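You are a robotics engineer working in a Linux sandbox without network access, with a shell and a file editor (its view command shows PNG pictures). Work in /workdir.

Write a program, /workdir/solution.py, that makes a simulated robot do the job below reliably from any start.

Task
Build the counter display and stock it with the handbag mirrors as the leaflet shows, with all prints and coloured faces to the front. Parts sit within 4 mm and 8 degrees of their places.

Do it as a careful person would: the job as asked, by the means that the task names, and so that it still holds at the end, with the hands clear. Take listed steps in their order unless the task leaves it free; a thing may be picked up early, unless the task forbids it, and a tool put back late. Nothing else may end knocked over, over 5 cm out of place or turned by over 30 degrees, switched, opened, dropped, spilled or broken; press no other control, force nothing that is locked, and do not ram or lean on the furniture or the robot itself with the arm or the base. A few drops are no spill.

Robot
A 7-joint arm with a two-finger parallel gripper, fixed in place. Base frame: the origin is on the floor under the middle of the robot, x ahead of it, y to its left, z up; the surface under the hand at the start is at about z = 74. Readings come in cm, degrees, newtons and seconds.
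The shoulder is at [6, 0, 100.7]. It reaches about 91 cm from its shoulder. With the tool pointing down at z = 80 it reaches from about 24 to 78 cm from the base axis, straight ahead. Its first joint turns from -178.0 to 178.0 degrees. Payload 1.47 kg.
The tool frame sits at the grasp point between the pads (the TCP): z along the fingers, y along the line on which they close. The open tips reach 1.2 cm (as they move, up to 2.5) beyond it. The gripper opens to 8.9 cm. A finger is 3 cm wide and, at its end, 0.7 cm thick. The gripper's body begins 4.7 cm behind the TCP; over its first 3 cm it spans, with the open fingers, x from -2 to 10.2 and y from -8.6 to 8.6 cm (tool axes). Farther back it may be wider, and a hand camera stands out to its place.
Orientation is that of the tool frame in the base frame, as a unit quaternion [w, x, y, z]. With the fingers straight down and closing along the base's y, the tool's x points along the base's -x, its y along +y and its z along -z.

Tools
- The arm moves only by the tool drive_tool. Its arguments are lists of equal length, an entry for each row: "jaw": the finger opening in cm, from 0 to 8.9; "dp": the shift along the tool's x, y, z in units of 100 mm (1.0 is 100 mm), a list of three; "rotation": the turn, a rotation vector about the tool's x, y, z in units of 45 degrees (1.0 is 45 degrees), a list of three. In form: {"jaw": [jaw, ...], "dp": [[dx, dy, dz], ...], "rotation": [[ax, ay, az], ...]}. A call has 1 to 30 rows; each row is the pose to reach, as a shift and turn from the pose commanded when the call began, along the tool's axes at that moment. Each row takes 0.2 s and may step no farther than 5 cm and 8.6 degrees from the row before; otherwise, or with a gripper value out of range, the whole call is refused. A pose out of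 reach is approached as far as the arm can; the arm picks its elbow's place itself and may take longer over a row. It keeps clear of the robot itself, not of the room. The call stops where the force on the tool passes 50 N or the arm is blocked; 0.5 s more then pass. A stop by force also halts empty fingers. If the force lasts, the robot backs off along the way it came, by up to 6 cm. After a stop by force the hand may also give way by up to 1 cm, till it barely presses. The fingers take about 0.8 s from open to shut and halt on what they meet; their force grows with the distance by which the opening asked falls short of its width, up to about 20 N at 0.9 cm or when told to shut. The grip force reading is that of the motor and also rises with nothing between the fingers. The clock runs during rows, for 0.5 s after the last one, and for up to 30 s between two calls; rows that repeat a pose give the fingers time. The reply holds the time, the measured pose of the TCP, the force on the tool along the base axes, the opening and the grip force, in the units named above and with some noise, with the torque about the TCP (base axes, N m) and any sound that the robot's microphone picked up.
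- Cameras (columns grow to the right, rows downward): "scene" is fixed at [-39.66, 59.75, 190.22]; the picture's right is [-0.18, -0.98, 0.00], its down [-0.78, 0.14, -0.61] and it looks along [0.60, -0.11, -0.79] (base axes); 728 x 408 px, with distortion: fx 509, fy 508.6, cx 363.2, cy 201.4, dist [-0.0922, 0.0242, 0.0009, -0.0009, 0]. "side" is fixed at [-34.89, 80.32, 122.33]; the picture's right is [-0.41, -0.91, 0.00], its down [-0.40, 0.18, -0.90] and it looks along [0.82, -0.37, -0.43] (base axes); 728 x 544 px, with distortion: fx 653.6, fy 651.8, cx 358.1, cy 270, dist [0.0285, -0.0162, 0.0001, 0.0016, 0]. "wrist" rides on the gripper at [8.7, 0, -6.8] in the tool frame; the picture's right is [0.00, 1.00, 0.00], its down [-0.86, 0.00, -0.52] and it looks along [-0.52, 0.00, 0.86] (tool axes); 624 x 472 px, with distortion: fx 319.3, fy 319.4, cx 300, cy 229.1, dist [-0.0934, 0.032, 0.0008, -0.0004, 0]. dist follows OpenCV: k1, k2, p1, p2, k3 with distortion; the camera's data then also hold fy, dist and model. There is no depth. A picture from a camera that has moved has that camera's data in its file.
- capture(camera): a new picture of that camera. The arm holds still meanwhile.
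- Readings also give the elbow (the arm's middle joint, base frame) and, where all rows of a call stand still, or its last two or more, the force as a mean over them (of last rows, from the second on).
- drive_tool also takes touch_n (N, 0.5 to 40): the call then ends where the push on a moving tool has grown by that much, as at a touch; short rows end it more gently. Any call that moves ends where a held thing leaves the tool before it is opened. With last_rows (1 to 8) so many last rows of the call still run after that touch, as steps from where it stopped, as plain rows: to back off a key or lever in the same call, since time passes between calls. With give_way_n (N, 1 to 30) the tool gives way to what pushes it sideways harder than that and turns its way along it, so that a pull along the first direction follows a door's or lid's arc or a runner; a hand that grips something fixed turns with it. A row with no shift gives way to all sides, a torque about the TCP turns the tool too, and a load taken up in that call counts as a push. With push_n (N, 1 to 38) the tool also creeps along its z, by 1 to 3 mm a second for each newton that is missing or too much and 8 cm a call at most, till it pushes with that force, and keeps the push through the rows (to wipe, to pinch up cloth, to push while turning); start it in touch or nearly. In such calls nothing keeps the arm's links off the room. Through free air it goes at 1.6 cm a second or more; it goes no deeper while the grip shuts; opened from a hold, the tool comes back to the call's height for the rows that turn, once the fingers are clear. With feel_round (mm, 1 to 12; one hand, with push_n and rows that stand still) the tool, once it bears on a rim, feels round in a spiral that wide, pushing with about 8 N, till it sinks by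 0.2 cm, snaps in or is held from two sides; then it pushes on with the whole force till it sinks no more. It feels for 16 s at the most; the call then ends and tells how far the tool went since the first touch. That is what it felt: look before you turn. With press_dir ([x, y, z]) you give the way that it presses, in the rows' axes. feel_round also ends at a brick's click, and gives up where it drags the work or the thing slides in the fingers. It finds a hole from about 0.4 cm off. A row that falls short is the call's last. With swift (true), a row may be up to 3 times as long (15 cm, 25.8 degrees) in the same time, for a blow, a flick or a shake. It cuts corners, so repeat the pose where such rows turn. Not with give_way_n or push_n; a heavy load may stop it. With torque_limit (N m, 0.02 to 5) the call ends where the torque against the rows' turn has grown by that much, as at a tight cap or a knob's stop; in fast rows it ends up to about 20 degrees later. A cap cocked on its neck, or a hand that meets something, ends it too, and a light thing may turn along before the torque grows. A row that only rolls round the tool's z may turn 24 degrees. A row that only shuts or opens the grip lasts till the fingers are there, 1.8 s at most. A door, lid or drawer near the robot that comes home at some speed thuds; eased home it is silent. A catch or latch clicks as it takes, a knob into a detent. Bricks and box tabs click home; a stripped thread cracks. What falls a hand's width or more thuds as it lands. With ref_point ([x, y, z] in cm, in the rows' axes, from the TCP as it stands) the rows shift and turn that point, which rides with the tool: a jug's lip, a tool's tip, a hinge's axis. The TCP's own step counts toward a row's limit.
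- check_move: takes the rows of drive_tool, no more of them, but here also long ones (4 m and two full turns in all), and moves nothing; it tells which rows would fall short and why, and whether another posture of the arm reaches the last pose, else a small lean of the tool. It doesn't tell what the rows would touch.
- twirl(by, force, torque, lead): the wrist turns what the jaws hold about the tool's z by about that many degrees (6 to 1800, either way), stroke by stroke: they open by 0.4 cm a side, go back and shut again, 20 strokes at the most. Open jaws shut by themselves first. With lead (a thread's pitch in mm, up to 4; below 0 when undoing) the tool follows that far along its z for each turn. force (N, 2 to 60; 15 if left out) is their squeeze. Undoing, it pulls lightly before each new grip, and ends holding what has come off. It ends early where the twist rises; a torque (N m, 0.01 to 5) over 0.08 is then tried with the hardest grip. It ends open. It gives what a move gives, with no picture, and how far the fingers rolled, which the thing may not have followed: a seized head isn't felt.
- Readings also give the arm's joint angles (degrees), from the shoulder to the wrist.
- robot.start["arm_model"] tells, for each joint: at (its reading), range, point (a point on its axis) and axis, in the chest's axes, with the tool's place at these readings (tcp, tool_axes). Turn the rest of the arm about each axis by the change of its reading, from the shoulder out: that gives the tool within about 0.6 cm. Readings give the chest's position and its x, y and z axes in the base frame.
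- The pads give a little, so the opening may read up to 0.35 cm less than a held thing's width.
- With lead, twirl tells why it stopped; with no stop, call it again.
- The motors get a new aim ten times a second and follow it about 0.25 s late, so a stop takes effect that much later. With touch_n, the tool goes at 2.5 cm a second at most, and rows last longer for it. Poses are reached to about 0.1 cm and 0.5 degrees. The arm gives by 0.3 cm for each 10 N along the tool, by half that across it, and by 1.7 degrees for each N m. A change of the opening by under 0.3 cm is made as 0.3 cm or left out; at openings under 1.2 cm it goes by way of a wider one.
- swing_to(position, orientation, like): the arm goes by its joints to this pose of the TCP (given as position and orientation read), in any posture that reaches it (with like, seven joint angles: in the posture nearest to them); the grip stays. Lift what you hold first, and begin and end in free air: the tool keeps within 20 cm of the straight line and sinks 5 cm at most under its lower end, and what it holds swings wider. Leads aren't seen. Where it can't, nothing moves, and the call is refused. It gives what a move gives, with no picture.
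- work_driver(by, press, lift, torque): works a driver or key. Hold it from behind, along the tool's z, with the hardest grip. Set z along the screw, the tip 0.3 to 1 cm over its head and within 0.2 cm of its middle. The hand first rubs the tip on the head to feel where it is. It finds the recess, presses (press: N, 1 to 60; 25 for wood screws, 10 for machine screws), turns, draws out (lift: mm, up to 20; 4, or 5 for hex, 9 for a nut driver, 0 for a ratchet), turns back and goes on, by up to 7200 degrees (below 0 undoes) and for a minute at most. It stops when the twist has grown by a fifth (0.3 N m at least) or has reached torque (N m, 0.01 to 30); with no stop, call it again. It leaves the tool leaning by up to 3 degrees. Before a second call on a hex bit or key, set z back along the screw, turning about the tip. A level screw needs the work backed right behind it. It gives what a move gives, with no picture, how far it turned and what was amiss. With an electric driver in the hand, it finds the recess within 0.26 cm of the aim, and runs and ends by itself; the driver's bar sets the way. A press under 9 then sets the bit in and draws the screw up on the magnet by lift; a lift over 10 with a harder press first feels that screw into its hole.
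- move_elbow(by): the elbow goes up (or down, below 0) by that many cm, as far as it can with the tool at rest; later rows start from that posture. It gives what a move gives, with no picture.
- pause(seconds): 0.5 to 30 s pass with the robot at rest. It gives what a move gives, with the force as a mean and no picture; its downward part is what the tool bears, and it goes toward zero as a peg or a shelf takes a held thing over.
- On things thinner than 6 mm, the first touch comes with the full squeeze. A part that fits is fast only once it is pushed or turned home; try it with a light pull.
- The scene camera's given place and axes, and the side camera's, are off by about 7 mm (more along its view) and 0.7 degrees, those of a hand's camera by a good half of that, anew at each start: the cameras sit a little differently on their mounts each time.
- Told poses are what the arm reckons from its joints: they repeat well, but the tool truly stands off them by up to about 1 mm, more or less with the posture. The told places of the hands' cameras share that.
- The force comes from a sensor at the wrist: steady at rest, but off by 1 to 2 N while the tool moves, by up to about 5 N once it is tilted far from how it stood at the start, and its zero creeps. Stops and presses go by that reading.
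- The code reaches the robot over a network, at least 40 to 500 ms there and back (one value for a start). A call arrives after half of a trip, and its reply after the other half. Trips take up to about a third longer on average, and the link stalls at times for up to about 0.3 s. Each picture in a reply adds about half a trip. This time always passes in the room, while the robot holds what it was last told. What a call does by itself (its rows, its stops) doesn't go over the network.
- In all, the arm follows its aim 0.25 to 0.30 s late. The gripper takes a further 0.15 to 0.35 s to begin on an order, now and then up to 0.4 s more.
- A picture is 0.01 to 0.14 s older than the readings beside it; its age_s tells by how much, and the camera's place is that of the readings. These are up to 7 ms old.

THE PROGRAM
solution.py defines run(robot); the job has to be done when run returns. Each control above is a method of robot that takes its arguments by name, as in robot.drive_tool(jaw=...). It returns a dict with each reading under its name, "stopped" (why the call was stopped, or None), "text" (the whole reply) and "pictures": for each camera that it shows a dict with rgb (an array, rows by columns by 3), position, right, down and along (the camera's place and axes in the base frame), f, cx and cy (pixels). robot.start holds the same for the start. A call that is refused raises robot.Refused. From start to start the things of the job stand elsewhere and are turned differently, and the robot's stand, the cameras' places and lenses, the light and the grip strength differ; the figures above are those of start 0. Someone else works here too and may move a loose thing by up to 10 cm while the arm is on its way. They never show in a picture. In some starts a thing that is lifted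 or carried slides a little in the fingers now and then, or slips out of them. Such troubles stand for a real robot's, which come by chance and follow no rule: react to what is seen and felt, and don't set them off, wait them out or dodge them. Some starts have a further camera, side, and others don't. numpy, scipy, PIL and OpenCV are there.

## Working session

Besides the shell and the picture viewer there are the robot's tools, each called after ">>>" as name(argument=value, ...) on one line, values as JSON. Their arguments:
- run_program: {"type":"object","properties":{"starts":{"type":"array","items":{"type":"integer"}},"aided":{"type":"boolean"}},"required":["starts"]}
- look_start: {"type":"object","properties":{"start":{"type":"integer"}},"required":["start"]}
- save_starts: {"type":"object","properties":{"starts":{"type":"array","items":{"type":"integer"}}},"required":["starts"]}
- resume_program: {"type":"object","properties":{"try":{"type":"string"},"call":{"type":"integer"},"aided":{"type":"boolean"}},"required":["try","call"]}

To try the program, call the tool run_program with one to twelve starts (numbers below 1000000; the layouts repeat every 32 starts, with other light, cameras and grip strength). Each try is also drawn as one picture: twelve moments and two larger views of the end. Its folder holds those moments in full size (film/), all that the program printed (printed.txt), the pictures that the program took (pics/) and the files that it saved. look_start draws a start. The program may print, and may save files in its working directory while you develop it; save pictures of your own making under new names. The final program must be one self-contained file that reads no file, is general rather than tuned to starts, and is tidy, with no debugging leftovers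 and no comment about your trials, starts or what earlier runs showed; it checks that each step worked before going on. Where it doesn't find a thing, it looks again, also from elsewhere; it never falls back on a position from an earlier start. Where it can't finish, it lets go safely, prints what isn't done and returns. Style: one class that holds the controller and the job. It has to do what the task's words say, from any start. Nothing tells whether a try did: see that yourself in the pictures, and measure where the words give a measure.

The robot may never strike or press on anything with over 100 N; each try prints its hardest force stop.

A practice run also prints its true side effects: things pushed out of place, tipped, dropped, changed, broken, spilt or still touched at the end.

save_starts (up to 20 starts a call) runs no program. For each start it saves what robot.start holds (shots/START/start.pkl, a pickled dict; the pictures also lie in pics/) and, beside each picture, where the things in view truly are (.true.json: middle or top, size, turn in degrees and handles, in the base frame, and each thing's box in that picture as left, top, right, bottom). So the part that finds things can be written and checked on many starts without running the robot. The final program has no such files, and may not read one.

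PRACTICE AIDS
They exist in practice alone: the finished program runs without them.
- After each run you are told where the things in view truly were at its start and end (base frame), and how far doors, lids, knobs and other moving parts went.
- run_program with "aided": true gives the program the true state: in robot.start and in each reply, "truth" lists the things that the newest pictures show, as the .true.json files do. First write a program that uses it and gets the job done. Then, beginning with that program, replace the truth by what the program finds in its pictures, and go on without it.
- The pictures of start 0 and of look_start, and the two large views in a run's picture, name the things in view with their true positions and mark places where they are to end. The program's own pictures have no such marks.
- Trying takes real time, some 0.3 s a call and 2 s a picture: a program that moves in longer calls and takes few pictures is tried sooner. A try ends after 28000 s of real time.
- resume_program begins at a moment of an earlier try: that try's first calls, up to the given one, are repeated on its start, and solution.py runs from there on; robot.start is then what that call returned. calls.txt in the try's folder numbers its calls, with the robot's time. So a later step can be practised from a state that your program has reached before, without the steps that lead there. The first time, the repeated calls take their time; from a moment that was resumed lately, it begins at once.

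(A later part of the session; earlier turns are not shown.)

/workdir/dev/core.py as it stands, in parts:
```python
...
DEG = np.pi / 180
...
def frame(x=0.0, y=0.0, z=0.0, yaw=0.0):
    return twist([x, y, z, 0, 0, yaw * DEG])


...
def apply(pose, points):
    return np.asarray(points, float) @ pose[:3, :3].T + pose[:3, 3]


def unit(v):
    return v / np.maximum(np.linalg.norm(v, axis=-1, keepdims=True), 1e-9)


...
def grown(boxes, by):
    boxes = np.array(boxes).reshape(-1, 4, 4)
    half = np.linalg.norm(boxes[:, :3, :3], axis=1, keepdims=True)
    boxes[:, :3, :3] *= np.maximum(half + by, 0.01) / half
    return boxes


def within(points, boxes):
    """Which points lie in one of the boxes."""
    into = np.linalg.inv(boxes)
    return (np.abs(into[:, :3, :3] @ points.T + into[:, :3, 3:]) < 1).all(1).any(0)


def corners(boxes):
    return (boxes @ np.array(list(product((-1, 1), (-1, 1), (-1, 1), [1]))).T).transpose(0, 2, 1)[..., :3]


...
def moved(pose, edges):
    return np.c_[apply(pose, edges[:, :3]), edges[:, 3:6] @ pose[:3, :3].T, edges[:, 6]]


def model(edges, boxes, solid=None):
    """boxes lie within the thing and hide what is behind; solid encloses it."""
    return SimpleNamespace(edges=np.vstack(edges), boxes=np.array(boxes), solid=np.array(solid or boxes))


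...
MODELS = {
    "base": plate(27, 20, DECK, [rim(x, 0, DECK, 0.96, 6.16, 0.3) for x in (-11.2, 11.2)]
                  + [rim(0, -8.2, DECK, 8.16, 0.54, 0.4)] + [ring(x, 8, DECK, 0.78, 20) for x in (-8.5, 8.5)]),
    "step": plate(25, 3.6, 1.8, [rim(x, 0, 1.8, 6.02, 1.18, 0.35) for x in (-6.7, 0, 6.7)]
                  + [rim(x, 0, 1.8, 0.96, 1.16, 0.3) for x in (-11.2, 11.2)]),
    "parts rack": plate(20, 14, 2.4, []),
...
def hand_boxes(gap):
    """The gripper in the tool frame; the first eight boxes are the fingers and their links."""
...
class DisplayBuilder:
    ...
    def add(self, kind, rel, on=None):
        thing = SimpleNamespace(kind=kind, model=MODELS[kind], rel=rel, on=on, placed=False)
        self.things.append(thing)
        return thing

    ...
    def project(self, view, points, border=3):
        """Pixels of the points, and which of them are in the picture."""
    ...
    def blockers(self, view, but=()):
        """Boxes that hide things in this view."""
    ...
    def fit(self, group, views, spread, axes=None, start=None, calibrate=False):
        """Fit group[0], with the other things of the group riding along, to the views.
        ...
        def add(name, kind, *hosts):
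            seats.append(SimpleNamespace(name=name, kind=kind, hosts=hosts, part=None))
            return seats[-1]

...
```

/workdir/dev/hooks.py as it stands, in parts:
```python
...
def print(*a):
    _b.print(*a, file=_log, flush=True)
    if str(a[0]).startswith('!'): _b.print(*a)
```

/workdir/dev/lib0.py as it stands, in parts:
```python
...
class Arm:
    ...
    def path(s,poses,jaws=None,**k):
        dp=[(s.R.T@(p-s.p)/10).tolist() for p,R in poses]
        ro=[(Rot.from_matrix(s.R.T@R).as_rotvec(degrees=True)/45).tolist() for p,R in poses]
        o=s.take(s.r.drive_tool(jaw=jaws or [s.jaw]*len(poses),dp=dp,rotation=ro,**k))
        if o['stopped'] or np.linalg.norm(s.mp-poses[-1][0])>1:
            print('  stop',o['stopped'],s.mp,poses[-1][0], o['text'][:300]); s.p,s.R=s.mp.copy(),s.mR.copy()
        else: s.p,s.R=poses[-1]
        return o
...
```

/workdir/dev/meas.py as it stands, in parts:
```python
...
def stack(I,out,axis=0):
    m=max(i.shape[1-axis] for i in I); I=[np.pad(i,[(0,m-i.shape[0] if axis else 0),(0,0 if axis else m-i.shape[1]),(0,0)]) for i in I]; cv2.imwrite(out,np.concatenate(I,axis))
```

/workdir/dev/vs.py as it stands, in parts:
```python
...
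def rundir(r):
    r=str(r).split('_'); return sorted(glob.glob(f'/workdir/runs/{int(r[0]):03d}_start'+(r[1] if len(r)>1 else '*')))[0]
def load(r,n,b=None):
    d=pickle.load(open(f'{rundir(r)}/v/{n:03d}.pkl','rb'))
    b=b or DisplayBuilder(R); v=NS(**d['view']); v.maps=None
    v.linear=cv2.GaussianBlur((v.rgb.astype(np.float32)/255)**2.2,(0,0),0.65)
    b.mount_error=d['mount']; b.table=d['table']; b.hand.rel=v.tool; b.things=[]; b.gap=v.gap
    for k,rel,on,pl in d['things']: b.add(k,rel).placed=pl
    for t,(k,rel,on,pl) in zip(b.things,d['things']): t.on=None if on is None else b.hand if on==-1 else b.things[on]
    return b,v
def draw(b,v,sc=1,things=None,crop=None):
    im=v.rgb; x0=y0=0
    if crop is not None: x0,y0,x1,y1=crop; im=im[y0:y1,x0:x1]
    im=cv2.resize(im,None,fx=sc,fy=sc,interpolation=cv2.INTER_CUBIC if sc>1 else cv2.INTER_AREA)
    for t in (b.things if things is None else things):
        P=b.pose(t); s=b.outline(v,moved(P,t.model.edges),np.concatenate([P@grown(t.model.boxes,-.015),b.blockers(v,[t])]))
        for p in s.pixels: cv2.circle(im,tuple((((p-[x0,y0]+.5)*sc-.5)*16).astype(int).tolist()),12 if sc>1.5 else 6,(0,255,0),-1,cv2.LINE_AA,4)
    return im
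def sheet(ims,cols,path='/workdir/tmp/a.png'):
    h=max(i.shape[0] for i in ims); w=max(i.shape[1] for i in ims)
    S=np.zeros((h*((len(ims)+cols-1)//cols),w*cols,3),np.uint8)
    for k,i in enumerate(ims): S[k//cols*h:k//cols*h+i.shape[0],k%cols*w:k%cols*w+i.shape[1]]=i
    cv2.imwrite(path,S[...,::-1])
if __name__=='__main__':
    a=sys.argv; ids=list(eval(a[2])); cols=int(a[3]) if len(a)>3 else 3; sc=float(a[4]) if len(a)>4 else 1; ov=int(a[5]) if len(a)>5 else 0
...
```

>>> run_program(starts=[10,12,13,14,15,17], aided=true)

```text
start 10: the program ran to its end; ended at 880 s after 430 calls; force stops 0; side effects: none; picture: runs/018_start10/film.png
truly, at the start (base frame, cm): display base middle [40.6, -10.6, 75.0], turned -83.0 degrees; stepped side middle [62.2, 19.1, 80.4], turned -77.0 degrees; sign post middle [60.1, 24.3, 84.3], turned 103.0 degrees; stepped side middle [63.3, 14.3, 80.4], turned -77.0 degrees; sign post middle [64.0, 28.5, 84.3], turned 103.0 degrees; slotted step middle [33.1, -41.8, 74.9], turned -86.0 degrees; slotted step middle [39.5, -41.6, 74.9], turned -92.0 degrees; slotted step middle [46.6, -42.4, 74.9], turned -96.0 degrees; header sign middle [68.5, -38.3, 76.7], turned -97.0 degrees; price ticket middle [54.7, -38.4, 76.5], turned -91.0 degrees; handbag mirror middle [36.7, 26.5, 77.6], turned -88.0 degrees; handbag mirror middle [40.9, 26.7, 77.6], turned -88.0 degrees; handbag mirror middle [45.1, 26.9, 77.6], turned -88.0 degrees; handbag mirror middle [41.2, 19.2, 77.6], turned -88.0 degrees; handbag mirror middle [45.3, 19.4, 77.6], turned -88.0 degrees; handbag mirror middle [37.0, 19.0, 77.6], turned -88.0 degrees
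truly, at the end (base frame, cm): display base middle [40.6, -10.6, 75.0], turned -83.0 degrees; stepped side middle [62.1, 18.3, 81.4], turned -79.0 degrees; sign post middle [60.0, 24.3, 84.3], turned 101.0 degrees; stepped side middle [63.2, 14.3, 80.4], turned -78.0 degrees; sign post middle [55.5, 45.5, 74.7], turned -33.0 degrees; slotted step middle [34.2, -41.2, 74.9], turned -89.0 degrees; slotted step middle [39.7, -40.8, 74.9], turned -91.0 degrees; slotted step middle [46.6, -42.4, 74.9], turned -96.0 degrees; header sign middle [67.0, -33.7, 76.7], turned -96.0 degrees; price ticket middle [53.3, -38.1, 76.0], turned -91.0 degrees; handbag mirror middle [36.7, 26.5, 77.6], turned -88.0 degrees; handbag mirror middle [44.9, 26.7, 76.1], turned -74.0 degrees; handbag mirror middle [50.6, 25.1, 74.5], turned -101.0 degrees; handbag mirror middle [46.8, 19.2, 76.1], turned -76.0 degrees; handbag mirror middle [50.6, 18.6, 74.5], turned -90.0 degrees; handbag mirror middle [42.1, 19.3, 76.1], turned -85.0 degrees
! 14

start 12: the program ran to its end; ended at 620 s after 374 calls; force stops 0; side effects: none; picture: runs/018_start12/film.png
truly, at the start (base frame, cm): display base middle [48.5, 2.1, 75.0], turned 163.0 degrees; stepped side middle [62.2, 30.6, 80.4], turned -82.0 degrees; sign post middle [60.4, 35.9, 84.3], turned 98.0 degrees; stepped side middle [62.9, 25.6, 80.4], turned -82.0 degrees; sign post middle [64.7, 39.7, 84.3], turned 98.0 degrees; slotted step middle [30.7, -33.5, 74.9], turned -89.0 degrees; slotted step middle [40.5, -31.0, 74.9], turned -89.0 degrees; slotted step middle [46.8, -29.4, 74.9], turned -90.0 degrees; header sign middle [58.7, -32.6, 77.2], turned -93.0 degrees; price ticket middle [54.0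, -32.4, 76.5], turned -93.0 degrees; handbag mirror middle [36.4, 38.3, 77.6], turned -98.0 degrees; handbag mirror middle [40.6, 37.7, 77.6], turned -98.0 degrees; handbag mirror middle [44.7, 37.1, 77.6], turned -98.0 degrees; handbag mirror middle [39.5, 30.2, 77.6], turned -98.0 degrees; handbag mirror middle [43.7, 29.6, 77.6], turned -98.0 degrees; handbag mirror middle [35.4, 30.8, 77.6], turned -98.0 degrees
truly, at the end (base frame, cm): display base middle [48.5, 2.1, 75.0], turned 163.0 degrees; stepped side middle [62.6, 34.4, 76.8], turned -46.0 degrees; sign post middle [43.8, 64.9, 74.7], turned 134.0 degrees; stepped side middle [62.7, 25.5, 81.1], turned -83.0 degrees; sign post middle [64.4, 40.8, 84.2], turned 98.0 degrees; slotted step middle [30.7, -33.5, 74.9], turned -89.0 degrees; slotted step middle [40.8, -31.0, 74.9], turned -89.0 degrees; slotted step middle [46.8, -29.4, 74.9], turned -90.0 degrees; header sign middle [58.7, -32.7, 77.2], turned -93.0 degrees; price ticket middle [54.0, -32.3, 76.5], turned -92.0 degrees; handbag mirror middle [33.7, 38.5, 76.1], turned -100.0 degrees; handbag mirror middle [36.4, 38.2, 77.2], turned -104.0 degrees; handbag mirror middle [42.1, 36.8, 76.1], turned -103.0 degrees; handbag mirror middle [37.3, 30.4, 77.0], turned -102.0 degrees; handbag mirror middle [43.7, 29.6, 77.6], turned -98.0 degrees; handbag mirror middle [35.0, 30.9, 77.7], turned -98.0 degrees
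! trouble step the step did not come up (stopped in row 6: the held thing left the tool; the commanded pose is now the measured one)
! trouble post the post is not in its place
! trouble step the step did not come up (stopped in row 6: the held thing left the tool; the commanded pose is now the measured one)
! 11

start 13: the program ran to its end; ended at 707 s after 425 calls; force stops 0; side effects: none; picture: runs/018_start13/film.png
truly, at the start (base frame, cm): display base middle [52.8, -11.0, 75.0], turned -6.0 degrees; stepped side middle [61.4, 14.9, 80.4], turned -94.0 degrees; sign post middle [60.8, 20.4, 84.3], turned 86.0 degrees; stepped side middle [61.0, 9.9, 80.4], turned -94.0 degrees; sign post middle [65.8, 23.3, 84.3], turned 86.0 degrees; slotted step middle [31.1, -36.5, 74.9], turned 94.0 degrees; slotted step middle [38.3, -48.7, 74.9], turned -86.0 degrees; slotted step middle [46.1, -39.6, 74.9], turned -86.0 degrees; header sign middle [67.8, -41.2, 76.7], turned -106.0 degrees; price ticket middle [54.5, -44.2, 76.5], turned -86.0 degrees; handbag mirror middle [31.2, 23.4, 77.6], turned -84.0 degrees; handbag mirror middle [35.3, 23.8, 77.6], turned -84.0 degrees; handbag mirror middle [39.5, 24.3, 77.6], turned -84.0 degrees; handbag mirror middle [36.2, 16.4, 77.6], turned -84.0 degrees; handbag mirror middle [40.3, 16.8, 77.6], turned -84.0 degrees; handbag mirror middle [32.0, 15.9, 77.6], turned -84.0 degrees
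truly, at the end (base frame, cm): display base middle [52.8, -11.0, 75.0], turned -6.0 degrees; stepped side middle [68.0, 14.4, 82.1], turned -94.0 degrees; sign post middle [60.3, 19.0, 86.1], turned 86.0 degrees; stepped side middle [62.1, 3.2, 75.7], turned 86.0 degrees; sign post middle [65.9, 23.3, 84.3], turned 85.0 degrees; slotted step middle [31.9, -35.4, 74.9], turned 96.0 degrees; slotted step middle [38.7, -47.5, 74.9], turned -86.0 degrees; slotted step middle [46.1, -39.6, 74.9], turned -86.0 degrees; header sign middle [66.5, -35.7, 76.7], turned -106.0 degrees; price ticket middle [54.4, -43.7, 77.0], turned -86.0 degrees; handbag mirror middle [34.5, 23.0, 78.1], turned -84.0 degrees; handbag mirror middle [36.0, 23.9, 77.6], turned -84.0 degrees; handbag mirror middle [44.3, 23.9, 75.2], turned -84.0 degrees; handbag mirror middle [33.6, 16.0, 76.2], turned -86.0 degrees; handbag mirror middle [40.3, 16.8, 77.6], turned -84.0 degrees; handbag mirror middle [32.6, 17.1, 76.8], turned -89.0 degrees
! 14

start 14: the program ran to its end; ended at 659 s after 414 calls; force stops 0; side effects: none; picture: runs/018_start14/film.png
truly, at the start (base frame, cm): display base middle [50.9, -1.0, 75.0], turned -15.0 degrees; stepped side middle [55.6, 26.7, 80.4], turned -93.0 degrees; sign post middle [54.9, 32.2, 84.3], turned 87.0 degrees; stepped side middle [55.4, 21.7, 80.4], turned -93.0 degrees; sign post middle [59.8, 35.2, 84.3], turned 87.0 degrees; slotted step middle [32.1, -41.6, 74.9], turned 89.0 degrees; slotted step middle [39.5, -32.6, 74.9], turned -93.0 degrees; slotted step middle [47.3, -33.0, 74.9], turned -98.0 degrees; header sign middle [66.6, -25.7, 76.7], turned 105.0 degrees; price ticket middle [55.0, -34.0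, 76.5], turned -90.0 degrees; handbag mirror middle [35.7, 34.3, 77.6], turned -92.0 degrees; handbag mirror middle [39.9, 34.2, 77.6], turned -92.0 degrees; handbag mirror middle [44.1, 34.0, 77.6], turned -92.0 degrees; handbag mirror middle [39.7, 26.7, 77.6], turned -92.0 degrees; handbag mirror middle [43.9, 26.5, 77.6], turned -92.0 degrees; handbag mirror middle [35.5, 26.8, 77.6], turned -92.0 degrees
truly, at the end (base frame, cm): display base middle [50.9, -1.0, 75.0], turned -15.0 degrees; stepped side middle [64.5, 18.5, 77.0], turned -152.0 degrees; sign post middle [68.3, 28.0, 75.2], turned -152.0 degrees; stepped side middle [54.9, 16.4, 76.1], turned 87.0 degrees; sign post middle [59.9, 35.2, 84.3], turned 90.0 degrees; slotted step middle [32.5, -41.4, 74.9], turned 90.0 degrees; slotted step middle [40.3, -31.3, 74.9], turned -93.0 degrees; slotted step middle [47.3, -33.0, 74.9], turned -98.0 degrees; header sign middle [66.6, -25.8, 76.7], turned 105.0 degrees; price ticket middle [55.0, -34.0, 76.5], turned -90.0 degrees; handbag mirror middle [32.9, 34.2, 76.1], turned -91.0 degrees; handbag mirror middle [39.9, 34.2, 77.6], turned -92.0 degrees; handbag mirror middle [44.1, 34.0, 77.6], turned -92.0 degrees; handbag mirror middle [34.9, 27.0, 76.1], turned -94.0 degrees; handbag mirror middle [41.3, 26.5, 76.1], turned -92.0 degrees; handbag mirror middle [30.2, 26.8, 74.5], turned -93.0 degrees
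! trouble ticket the ticket did not come up (stopped in row 6: the held thing left the tool; the commanded pose is now the measured one)
! 13

start 15: the program ran to its end; ended at 865 s after 431 calls; force stops 0; side effects: none; picture: runs/018_start15/film.png
truly, at the start (base frame, cm): display base middle [51.6, 2.8, 75.0], turned 5.0 degrees; stepped side middle [58.2, 28.9, 80.4], turned -91.0 degrees; sign post middle [57.3, 34.4, 84.3], turned 89.0 degrees; stepped side middle [58.0, 23.9, 80.4], turned -91.0 degrees; sign post middle [62.2, 37.5, 84.3], turned 89.0 degrees; slotted step middle [33.4, -23.7, 74.9], turned 89.0 degrees; slotted step middle [39.8, -25.5, 74.9], turned -93.0 degrees; slotted step middle [47.4, -23.4, 74.9], turned -93.0 degrees; header sign middle [61.4, -25.9, 77.2], turned -87.0 degrees; price ticket middle [56.7, -26.2, 76.5], turned -87.0 degrees; handbag mirror middle [32.5, 36.2, 77.6], turned -83.0 degrees; handbag mirror middle [36.7, 36.7, 77.6], turned -83.0 degrees; handbag mirror middle [40.9, 37.2, 77.6], turned -83.0 degrees; handbag mirror middle [37.7, 29.3, 77.6], turned -83.0 degrees; handbag mirror middle [41.8, 29.8, 77.6], turned -83.0 degrees; handbag mirror middle [33.5, 28.7, 77.6], turned -83.0 degrees
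truly, at the end (base frame, cm): display base middle [51.6, 2.8, 75.0], turned 5.0 degrees; stepped side middle [58.0, 28.9, 81.1], turned -93.0 degrees; sign post middle [60.4, 37.6, 84.4], turned 91.0 degrees; stepped side middle [58.4, 23.1, 81.4], turned -92.0 degrees; sign post middle [63.2, 37.7, 84.2], turned 88.0 degrees; slotted step middle [33.2, -23.6, 74.9], turned 88.0 degrees; slotted step middle [40.5, -24.3, 74.9], turned -92.0 degrees; slotted step middle [47.4, -23.4, 74.9], turned -93.0 degrees; header sign middle [62.3, -25.6, 78.2], turned -87.0 degrees; price ticket middle [56.2, -25.6, 77.1], turned -86.0 degrees; handbag mirror middle [29.9, 35.6, 76.1], turned -84.0 degrees; handbag mirror middle [34.2, 36.1, 76.4], turned -82.0 degrees; handbag mirror middle [38.5, 37.1, 76.3], turned -82.0 degrees; handbag mirror middle [43.9, 29.5, 76.1], turned -85.0 degrees; handbag mirror middle [47.3, 29.1, 74.5], turned -85.0 degrees; handbag mirror middle [38.6, 29.4, 76.1], turned -76.0 degrees
! 14

start 17: the program ran to its end; ended at 703 s after 423 calls; force stops 0; side effects: none; picture: runs/018_start17/film.png
truly, at the start (base frame, cm): display base middle [53.5, 34.0, 75.0], turned -137.0 degrees; stepped side middle [39.3, 52.2, 80.4], turned -59.0 degrees; sign post middle [35.6, 56.4, 84.3], turned 121.0 degrees; stepped side middle [41.9, 47.9, 80.4], turned -59.0 degrees; sign post middle [38.1, 61.6, 84.3], turned 121.0 degrees; slotted step middle [54.8, -2.4, 74.9], turned 137.0 degrees; slotted step middle [62.0, -0.6, 74.9], turned -48.0 degrees; slotted step middle [70.2, 3.4, 74.9], turned -47.0 degrees; header sign middle [74.4, 24.1, 76.7], turned -36.0 degrees; price ticket middle [73.2, 11.0, 76.5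], turned -43.0 degrees; handbag mirror middle [11.1, 43.0, 77.6], turned -52.0 degrees; handbag mirror middle [14.4, 45.6, 77.6], turned -52.0 degrees; handbag mirror middle [17.7, 48.2, 77.6], turned -52.0 degrees; handbag mirror middle [19.1, 39.7, 77.6], turned -52.0 degrees; handbag mirror middle [22.4, 42.3, 77.6], turned -52.0 degrees; handbag mirror middle [15.8, 37.1, 77.6], turned -52.0 degrees
truly, at the end (base frame, cm): display base middle [53.5, 34.0, 75.0], turned -137.0 degrees; stepped side middle [50.5, 58.6, 80.3], turned -59.0 degrees; sign post middle [1.9, 69.0, 74.7], turned 172.0 degrees; stepped side middle [52.2, 52.9, 80.3], turned -59.0 degrees; sign post middle [38.6, 60.0, 86.1], turned 122.0 degrees; slotted step middle [54.6, -1.4, 74.9], turned 132.0 degrees; slotted step middle [61.8, -0.5, 74.9], turned -48.0 degrees; slotted step middle [70.2, 3.4, 74.9], turned -47.0 degrees; header sign middle [74.1, 23.8, 76.7], turned -36.0 degrees; price ticket middle [70.4, 8.4, 74.2], turned -45.0 degrees; handbag mirror middle [4.0, 43.0, 74.5], turned -75.0 degrees; handbag mirror middle [11.9, 43.3, 76.1], turned -62.0 degrees; handbag mirror middle [17.7, 48.2, 77.6], turned -52.0 degrees; handbag mirror middle [16.2, 36.5, 77.2], turned -51.0 degrees; handbag mirror middle [20.4, 40.7, 76.1], turned -50.0 degrees; handbag mirror middle [14.5, 34.4, 76.1], turned -54.0 degrees
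! 14
```

```bash
cd /workdir/dev && cat > dr.py <<'E'
from vs import *
def drops(r): return pickle.load(open(rundir(r)+'/drops.pkl','rb'))
if __name__=='__main__':
    ims=[]
    for r in sys.argv[1].split(','):
        for k,(kind,P,ids) in enumerate(drops(r)):
            b,v=load(r,ids[int(sys.argv[2])%len(ids)]); im=np.ascontiguousarray(v.rgb[60:400,110:490]); im=cv2.resize(im,None,fx=.8,fy=.8,interpolation=cv2.INTER_AREA)
            cv2.putText(im,f'{r} {k} {kind}',(5,18),0,.55,(255,0,0),2); ims.append(im)
    sheet(ims,6)
E
python3 dr.py 18_10,18_12 1
```

```text
(no output)
```

View /workdir/tmp/a.png

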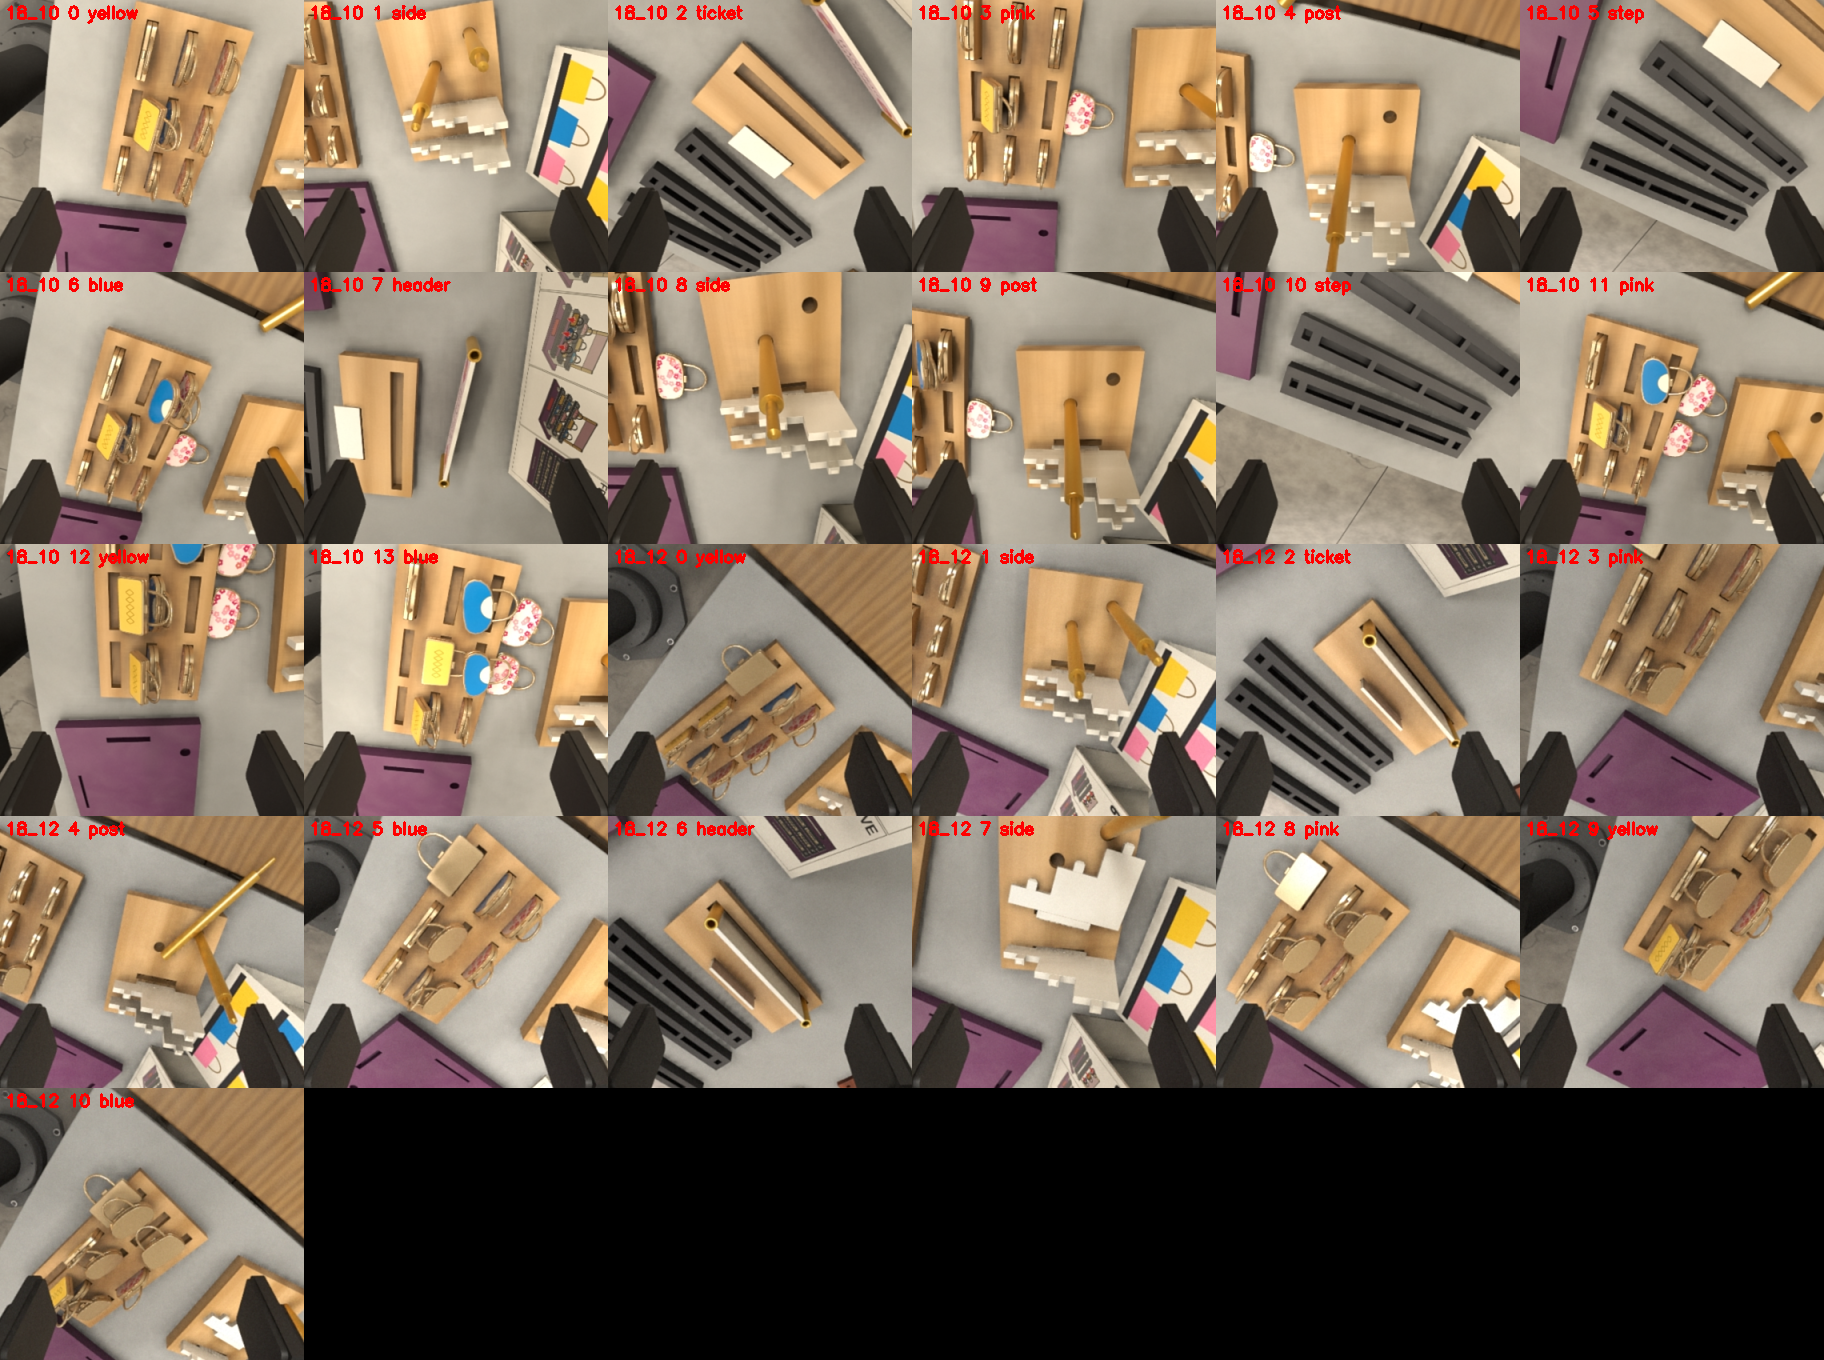

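```bash
cd /workdir/dev && cat > t_drop.py <<'E'
from dr import *
import time
class B(DisplayBuilder):
    def new_edges(self, view):
        """Edge maps without the edges that the hand and the known things account for."""
        known = np.zeros(view.rgb.shape[:2], np.uint8)
        for thing in self.things:
            pose = self.pose(thing)
            boxes = np.concatenate([pose @ grown(thing.model.boxes, -0.015), self.blockers(view, [thing])])
            seen = self.outline(view, moved(pose, thing.model.edges), boxes)
            along = seen.normals @ [[0, 5], [-5, 0]]
            cv2.polylines(known, np.stack([seen.pixels - along, seen.pixels + along], 1).round().astype(np.int32), False, 1, 4)
        for outline in self.project(view, corners(view.tool @ grown(hand_boxes(view.gap)[:10], 0.1)))[0]:
            cv2.fillConvexPoly(known, cv2.convexHull(outline.astype(np.int32)), 1)
        image = cv2.GaussianBlur(view.rgb.astype(np.float32), (0, 0), 0.9)
        gx, gy = (cv2.Sobel(image, cv2.CV_32F, *d, scale=1 / 8) for d in ((1, 0), (0, 1)))
        xx, xy, yy = (gx * gx).sum(2), (gx * gy).sum(2), (gy * gy).sum(2)
        angle, strength = np.arctan2(2 * xy, xx - yy), (xx + yy) / (xx + yy + 60) * (1 - known)
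        maps = np.empty((3, 8, *angle.shape), np.float16)
        for k in range(8):
            layer = (strength * np.clip(np.cos(angle - k * np.pi / 4), 0, 1) ** 3).astype(np.float32)
            clutter = cv2.blur(layer, (31, 31))
            for level, blur in enumerate((4.0, 2.0, 0.8)):
                maps[level, k] = cv2.GaussianBlur(layer, (0, 0), blur) - 0.7 * clutter
        view.known = known
        return maps

    def evidence(self, views, maps, level, edges, turns, places):
        total = np.zeros(len(turns))
        for k in range(0, len(turns), 3000):
            points = edges[:, :3] @ turns[k:k + 3000].transpose(0, 2, 1) + places[k:k + 3000, None]
            tangents = edges[:, 3:6] @ turns[k:k + 3000].transpose(0, 2, 1)
            for view, layers in zip(views, maps):
                pixels, shown = self.project(view, points)
                camera = self.camera(view)
                normals = np.cross(points - camera[:3, 3], tangents) @ camera[:3, :2]
                layer = np.round(np.arctan2(normals[..., 1], normals[..., 0]) / (np.pi / 8)).astype(int) % 8
                spots = (pixels * shown[..., None] + 0.5).astype(int)
                total[k:k + 3000] += (layers[level, layer, spots[..., 1], spots[..., 0]] * shown).astype(np.float32).mean(1)
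        return total / len(views)

    def tumble_search(self, part, views, centre, radius, n=60000):
        rng = self.random
        maps = [self.new_edges(v) for v in views]
        hull = corners(part.model.boxes).reshape(-1, 3)
        middle = (hull.min(0) + hull.max(0)) / 2
        size = np.linalg.norm(hull - middle, axis=1).max()
        edges = part.model.edges.copy(); edges[:, :3] -= middle
        known = np.concatenate([self.pose(t) @ t.model.boxes for t in self.things])
        turns = Rotation.create_group('O')[rng.integers(24, size=n)]
        turns = Rotation.from_rotvec(rng.normal(size=(n, 3)) * rng.choice([0, 0.15, 0.5], (n, 1))) * turns
        turns = (Rotation.from_rotvec(rng.uniform(0, 2 * np.pi, (n, 1)) * [0, 0, 1]) * turns).as_matrix()
        places = np.c_[centre[:2] + rng.normal(0, radius / 2, (n, 2)), np.zeros(n)]
        probe = places + rng.normal(0, size / 3, (n, 3)); floor = np.full(n, self.table)
        for h in np.arange(0.2, 12, 0.4):
            near = known[np.linalg.norm(known[:, :2, 3] - centre[:2], axis=1) < radius + 20]
        tops = corners(known)[..., 2].max(1)
        for bx, top in zip(known, tops):
            probe[:, 2] = bx[2, 3]
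            hit = within(probe, bx[None]) & (rng.random(n) < (0.85 if top < self.table + 3 else 0.3))
            floor[hit] = np.maximum(floor[hit], top)
        places[:, 2] = floor - ((hull - middle) @ turns[:, 2].T).min(0)
        for level, count, keep, scatter in ((0, 30, 1500, 0.5), (0, 50, 600, 0.35), (0, 60, 300, 0.25), (1, 80, 150, 0.15), (1, 100, 100, 0.1), (1, 100, 60, 0.06), (2, 150, 40, 0)):
            score = self.evidence(views, maps, level, edges[rng.permutation(len(edges))[:count]], turns, places)
            order = np.argsort(-score)
            keys = np.c_[places / 1.2, turns[:, :, 1:].reshape(-1, 6) / 0.5].round()[order]
            order = order[np.sort(np.unique(keys, axis=0, return_index=True)[1])][:keep]
            turns, places, score = turns[order], places[order], score[order]
            if scatter:
                more = 9000 // keep
                noise = rng.normal(0, scatter, (keep * more, 6))[:len(turns) * more]
                turns = np.r_[turns, np.repeat(turns, more, 0) @ Rotation.from_rotvec(noise[:, 3:] / np.maximum(2, np.sqrt(size ** 2 - (hull - middle).max(0) ** 2))).as_matrix()]
                places = np.r_[places, np.repeat(places, more, 0) + noise[:, :3]]
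        out = []
        for R, p, s in zip(turns, places, score):
            P = np.eye(4); P[:3] = np.c_[R, p - R @ middle]; out.append((s, P))
        return out, middle

NAMES = {'side': 'stepped side', 'step': 'slotted step', 'post': 'sign post', 'ticket': 'price ticket', 'header': 'header sign'}
def case(r, k, extra=()):
    kind, P, ids = drops(r)[k]; b = B(R); V = [load(r, n, b)[1] for n in ids]
    for kk, PP in extra: b.add(kk, PP)
    return b, V, kind, P
if __name__ == '__main__':
    ims = []
    for r in sys.argv[1].split(','):
        extra = []
        for k in range(min(len(drops(r)), int(sys.argv[2]))):
            b, V, kind, P = case(r, k, extra); t0 = time.time()
            part = NS(kind=kind, model=MODELS[kind], rel=P, on=None, placed=False)
            found, middle = b.tumble_search(part, V, apply(P, part.model.boxes[:, :3, 3].mean(0)), 12); t1 = time.time()
            b.things.append(part); res = []
            for s, Q in found[:8]:
                part.rel = Q; f = b.fit([part], V, (0.1, 0.1, 0.1, 1, 1, 1), axes=Q @ frame(*middle)); res.append((f.share, s, f.pose, f.count))
            sh, s, part.rel, cnt = max(res, key=lambda x: x[0] + x[1])
            c = apply(part.rel, middle); T = [t for t in V[-1].truth if t['name'] == NAMES.get(kind, 'handbag mirror')]
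            t = min(T, key=lambda t: np.linalg.norm(t['centre'] - c)) if T else dict(centre=c * 0, tilt=-1)
            print(r, k, kind, f'share {sh:.2f} n {cnt} score {s:.3f} top {found[0][0]:.3f} last {found[-1][0]:.3f} off {np.linalg.norm(t["centre"] - c):.2f} tilt {t["tilt"]} vs {np.arccos(part.rel[2, 2]) / DEG:.0f} {t1 - t0:.1f}s', flush=True)
            extra.append((kind, part.rel))
            v = V[1]; px = b.project(v, c[None])[0][0].astype(int); x0, y0 = np.clip(px - 100, 0, [424, 272])
            im = np.ascontiguousarray(draw(b, v, 1.5, [part], (x0, y0, x0 + 200, y0 + 200))); cv2.putText(im, f'{r} {k} {kind} {sh:.2f}', (5, 18), 0, .55, (255, 0, 0), 2); ims.append(im)
    sheet(ims, 6)
E
python3 t_drop.py 18_10,18_12 9
```

```text
18_10 0 yellow share 0.38 n 268 score 0.213 top 0.220 last 0.189 off 10.25 tilt 0 vs 85 3.2s
18_10 1 side share 0.89 n 706 score 0.268 top 0.268 last 0.239 off 0.14 tilt 0 vs 0 3.2s
18_10 2 ticket share 0.96 n 567 score 0.577 top 0.577 last 0.451 off 0.09 tilt 90 vs 91 3.1s
18_10 3 pink share 0.71 n 438 score 0.350 top 0.350 last 0.290 off 1.33 tilt 90 vs 93 3.0s
18_10 4 post share 0.45 n 400 score 0.456 top 0.459 last 0.427 off 8.84 tilt 90 vs 89 2.9s
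18_10 5 step share 0.94 n 979 score 0.423 top 0.423 last 0.291 off 0.06 tilt 0 vs 1 2.9s
18_10 6 blue share 0.47 n 286 score 0.347 top 0.361 last 0.328 off 11.06 tilt 11 vs 136 2.8s
18_10 7 header share 0.88 n 646 score 0.351 top 0.351 last 0.233 off 0.05 tilt 0 vs 0 3.0s
18_10 8 side share 0.83 n 753 score 0.261 top 0.267 last 0.233 off 0.10 tilt 0 vs 0 3.0s
18_12 0 yellow share 0.89 n 385 score 0.336 top 0.340 last 0.288 off 1.27 tilt 90 vs 92 2.9s
18_12 1 side share 0.78 n 819 score 0.258 top 0.258 last 0.204 off 0.16 tilt 0 vs 1 3.0s
18_12 2 ticket share 0.93 n 575 score 0.417 top 0.417 last 0.309 off 0.07 tilt 1 vs 2 3.0s
18_12 3 pink share 0.24 n 391 score 0.187 top 0.187 last 0.145 off 22.17 tilt 0 vs 109 3.0s
18_12 4 post share 0.42 n 409 score 0.443 top 0.447 last 0.418 off 15.84 tilt 95 vs 89 3.0s
18_12 5 blue share 0.29 n 301 score 0.298 top 0.308 last 0.252 off 8.44 tilt 90 vs 122 2.8s
18_12 6 header share 0.89 n 455 score 0.274 top 0.277 last 0.189 off 0.13 tilt 0 vs 0 2.9s
18_12 7 side share 0.82 n 782 score 0.267 top 0.267 last 0.184 off 0.16 tilt 6 vs 6 2.9s
18_12 8 pink share 0.23 n 443 score 0.202 top 0.209 last 0.171 off 6.80 tilt 90 vs 56 2.9s
```

View /workdir/tmp/a.png

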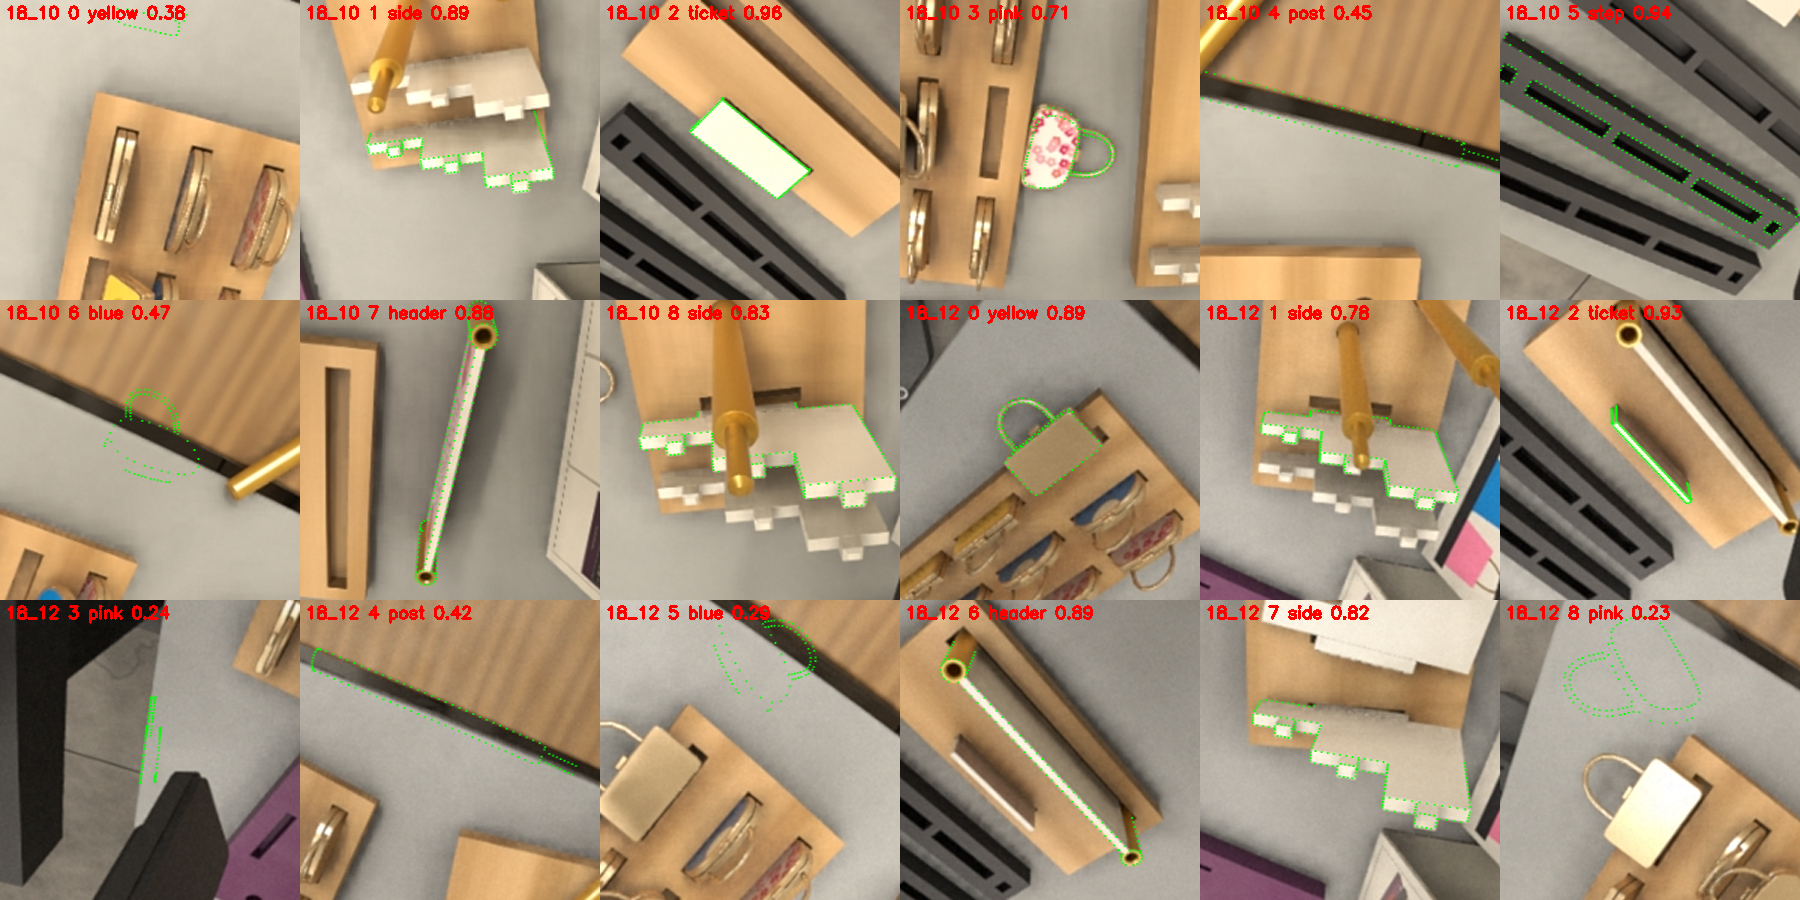

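```bash
cd /workdir/dev && python3 - <<'E'
s=open('t_drop.py').read()
s=s.replace('''            clutter = cv2.blur(layer, (31, 31))
            for level, blur in enumerate((4.0, 2.0, 0.8)):
                maps[level, k] = cv2.GaussianBlur(layer, (0, 0), blur) - 0.7 * clutter
''','''            for level, blur in enumerate((3, 2, 1)):
                wide = cv2.dilate(layer, cv2.getStructuringElement(cv2.MORPH_ELLIPSE, (2 * blur - 1,) * 2)) if blur > 1 else layer
                maps[level, k] = cv2.GaussianBlur(wide, (0, 0), 0.8 * blur) - 0.7 * cv2.blur(wide, (41, 41))
''')
s=s.replace("(xx + yy) / (xx + yy + 60) * (1 - known)","(xx + yy) / (xx + yy + SAT) * (1 - known) * self.ridge(xx + yy, gx, gy, xx, xy, yy)")
s=s.replace("class B(DisplayBuilder):","""SAT = 25
class B(DisplayBuilder):
    def ridge(self, m, gx, gy, xx, xy, yy):
        return m > 0.55 * cv2.dilate(m, np.ones((3, 3)))
""")
s=s.replace('''                pixels, shown = self.project(view, points)
                camera = self.camera(view)
                normals = np.cross(points - camera[:3, 3], tangents) @ camera[:3, :2]
''','''                camera = self.camera(view)
                normals = unit(np.cross(tangents, points - camera[:3, 3]))
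                pixels, shown = self.project(view, points + edges[:, 6:] * normals)
                normals = normals @ camera[:3, :2]
''')
s=s.replace("hull = corners(part.model.boxes).reshape(-1, 3)","hull = corners(part.model.solid).reshape(-1, 3)")
s=s.replace("extra.append((kind, part.rel))","""best = BEST.get((r, k))
            if best is None or sh > best[0]: BEST[r, k] = best = (sh, part.rel)
            if best[0] > 0.5: extra.append((kind, best[1]))""")
s=s.replace("    ims = []\n","    ims = []\n    import os\n    BEST = pickle.load(open('best.pkl', 'rb')) if os.path.exists('best.pkl') else {}\n")
s=s.replace("    sheet(ims, 6)","    sheet(ims, 6); pickle.dump(BEST, open('best.pkl', 'wb'))")
open('t_drop.py','w').write(s)
E
python3 t_drop.py 18_10,18_12 9
```

```text
18_10 0 yellow share 0.31 n 382 score 0.159 top 0.166 last 0.127 off 4.04 tilt 0 vs 96 3.4s
18_10 1 side share 0.89 n 715 score 0.216 top 0.216 last 0.109 off 0.13 tilt 0 vs 0 3.4s
18_10 2 ticket share 0.96 n 567 score 0.385 top 0.385 last 0.268 off 0.09 tilt 90 vs 90 3.4s
18_10 3 pink share 0.75 n 437 score 0.210 top 0.210 last 0.166 off 0.05 tilt 90 vs 90 3.3s
18_10 4 post share 0.85 n 150 score 0.180 top 0.187 last 0.166 off 19.89 tilt 0 vs 91 3.3s
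18_10 5 step share 0.94 n 979 score 0.394 top 0.396 last 0.218 off 0.06 tilt 0 vs 2 3.5s
18_10 6 blue share 0.41 n 385 score 0.251 top 0.260 last 0.214 off 14.94 tilt 11 vs 72 3.4s
18_10 7 header share 0.88 n 642 score 0.337 top 0.337 last 0.174 off 0.05 tilt 0 vs 180 3.6s
18_10 8 side share 0.83 n 752 score 0.196 top 0.196 last 0.096 off 0.11 tilt 0 vs 0 3.6s
18_12 0 yellow share 0.78 n 408 score 0.194 top 0.205 last 0.136 off 0.11 tilt 90 vs 86 3.3s
18_12 1 side share 0.84 n 820 score 0.198 top 0.198 last 0.121 off 0.14 tilt 0 vs 0 3.4s
18_12 2 ticket share 0.88 n 607 score 0.301 top 0.301 last 0.218 off 0.24 tilt 1 vs 8 3.4s
18_12 3 pink share 0.37 n 278 score 0.174 top 0.178 last 0.149 off 1.64 tilt 0 vs 163 3.4s
18_12 4 post share 0.49 n 342 score 0.177 top 0.189 last 0.159 off 0.36 tilt 95 vs 91 3.5s
18_12 5 blue share 0.27 n 349 score 0.153 top 0.156 last 0.114 off 9.51 tilt 8 vs 97 3.5s
18_12 6 header share 0.90 n 452 score 0.223 top 0.223 last 0.163 off 0.10 tilt 0 vs 179 3.7s
18_12 7 side share 0.82 n 781 score 0.186 top 0.186 last 0.121 off 0.14 tilt 6 vs 6 3.7s
18_12 8 pink share 0.43 n 395 score 0.211 top 0.215 last 0.183 off 12.37 tilt 66 vs 87 3.6s
```

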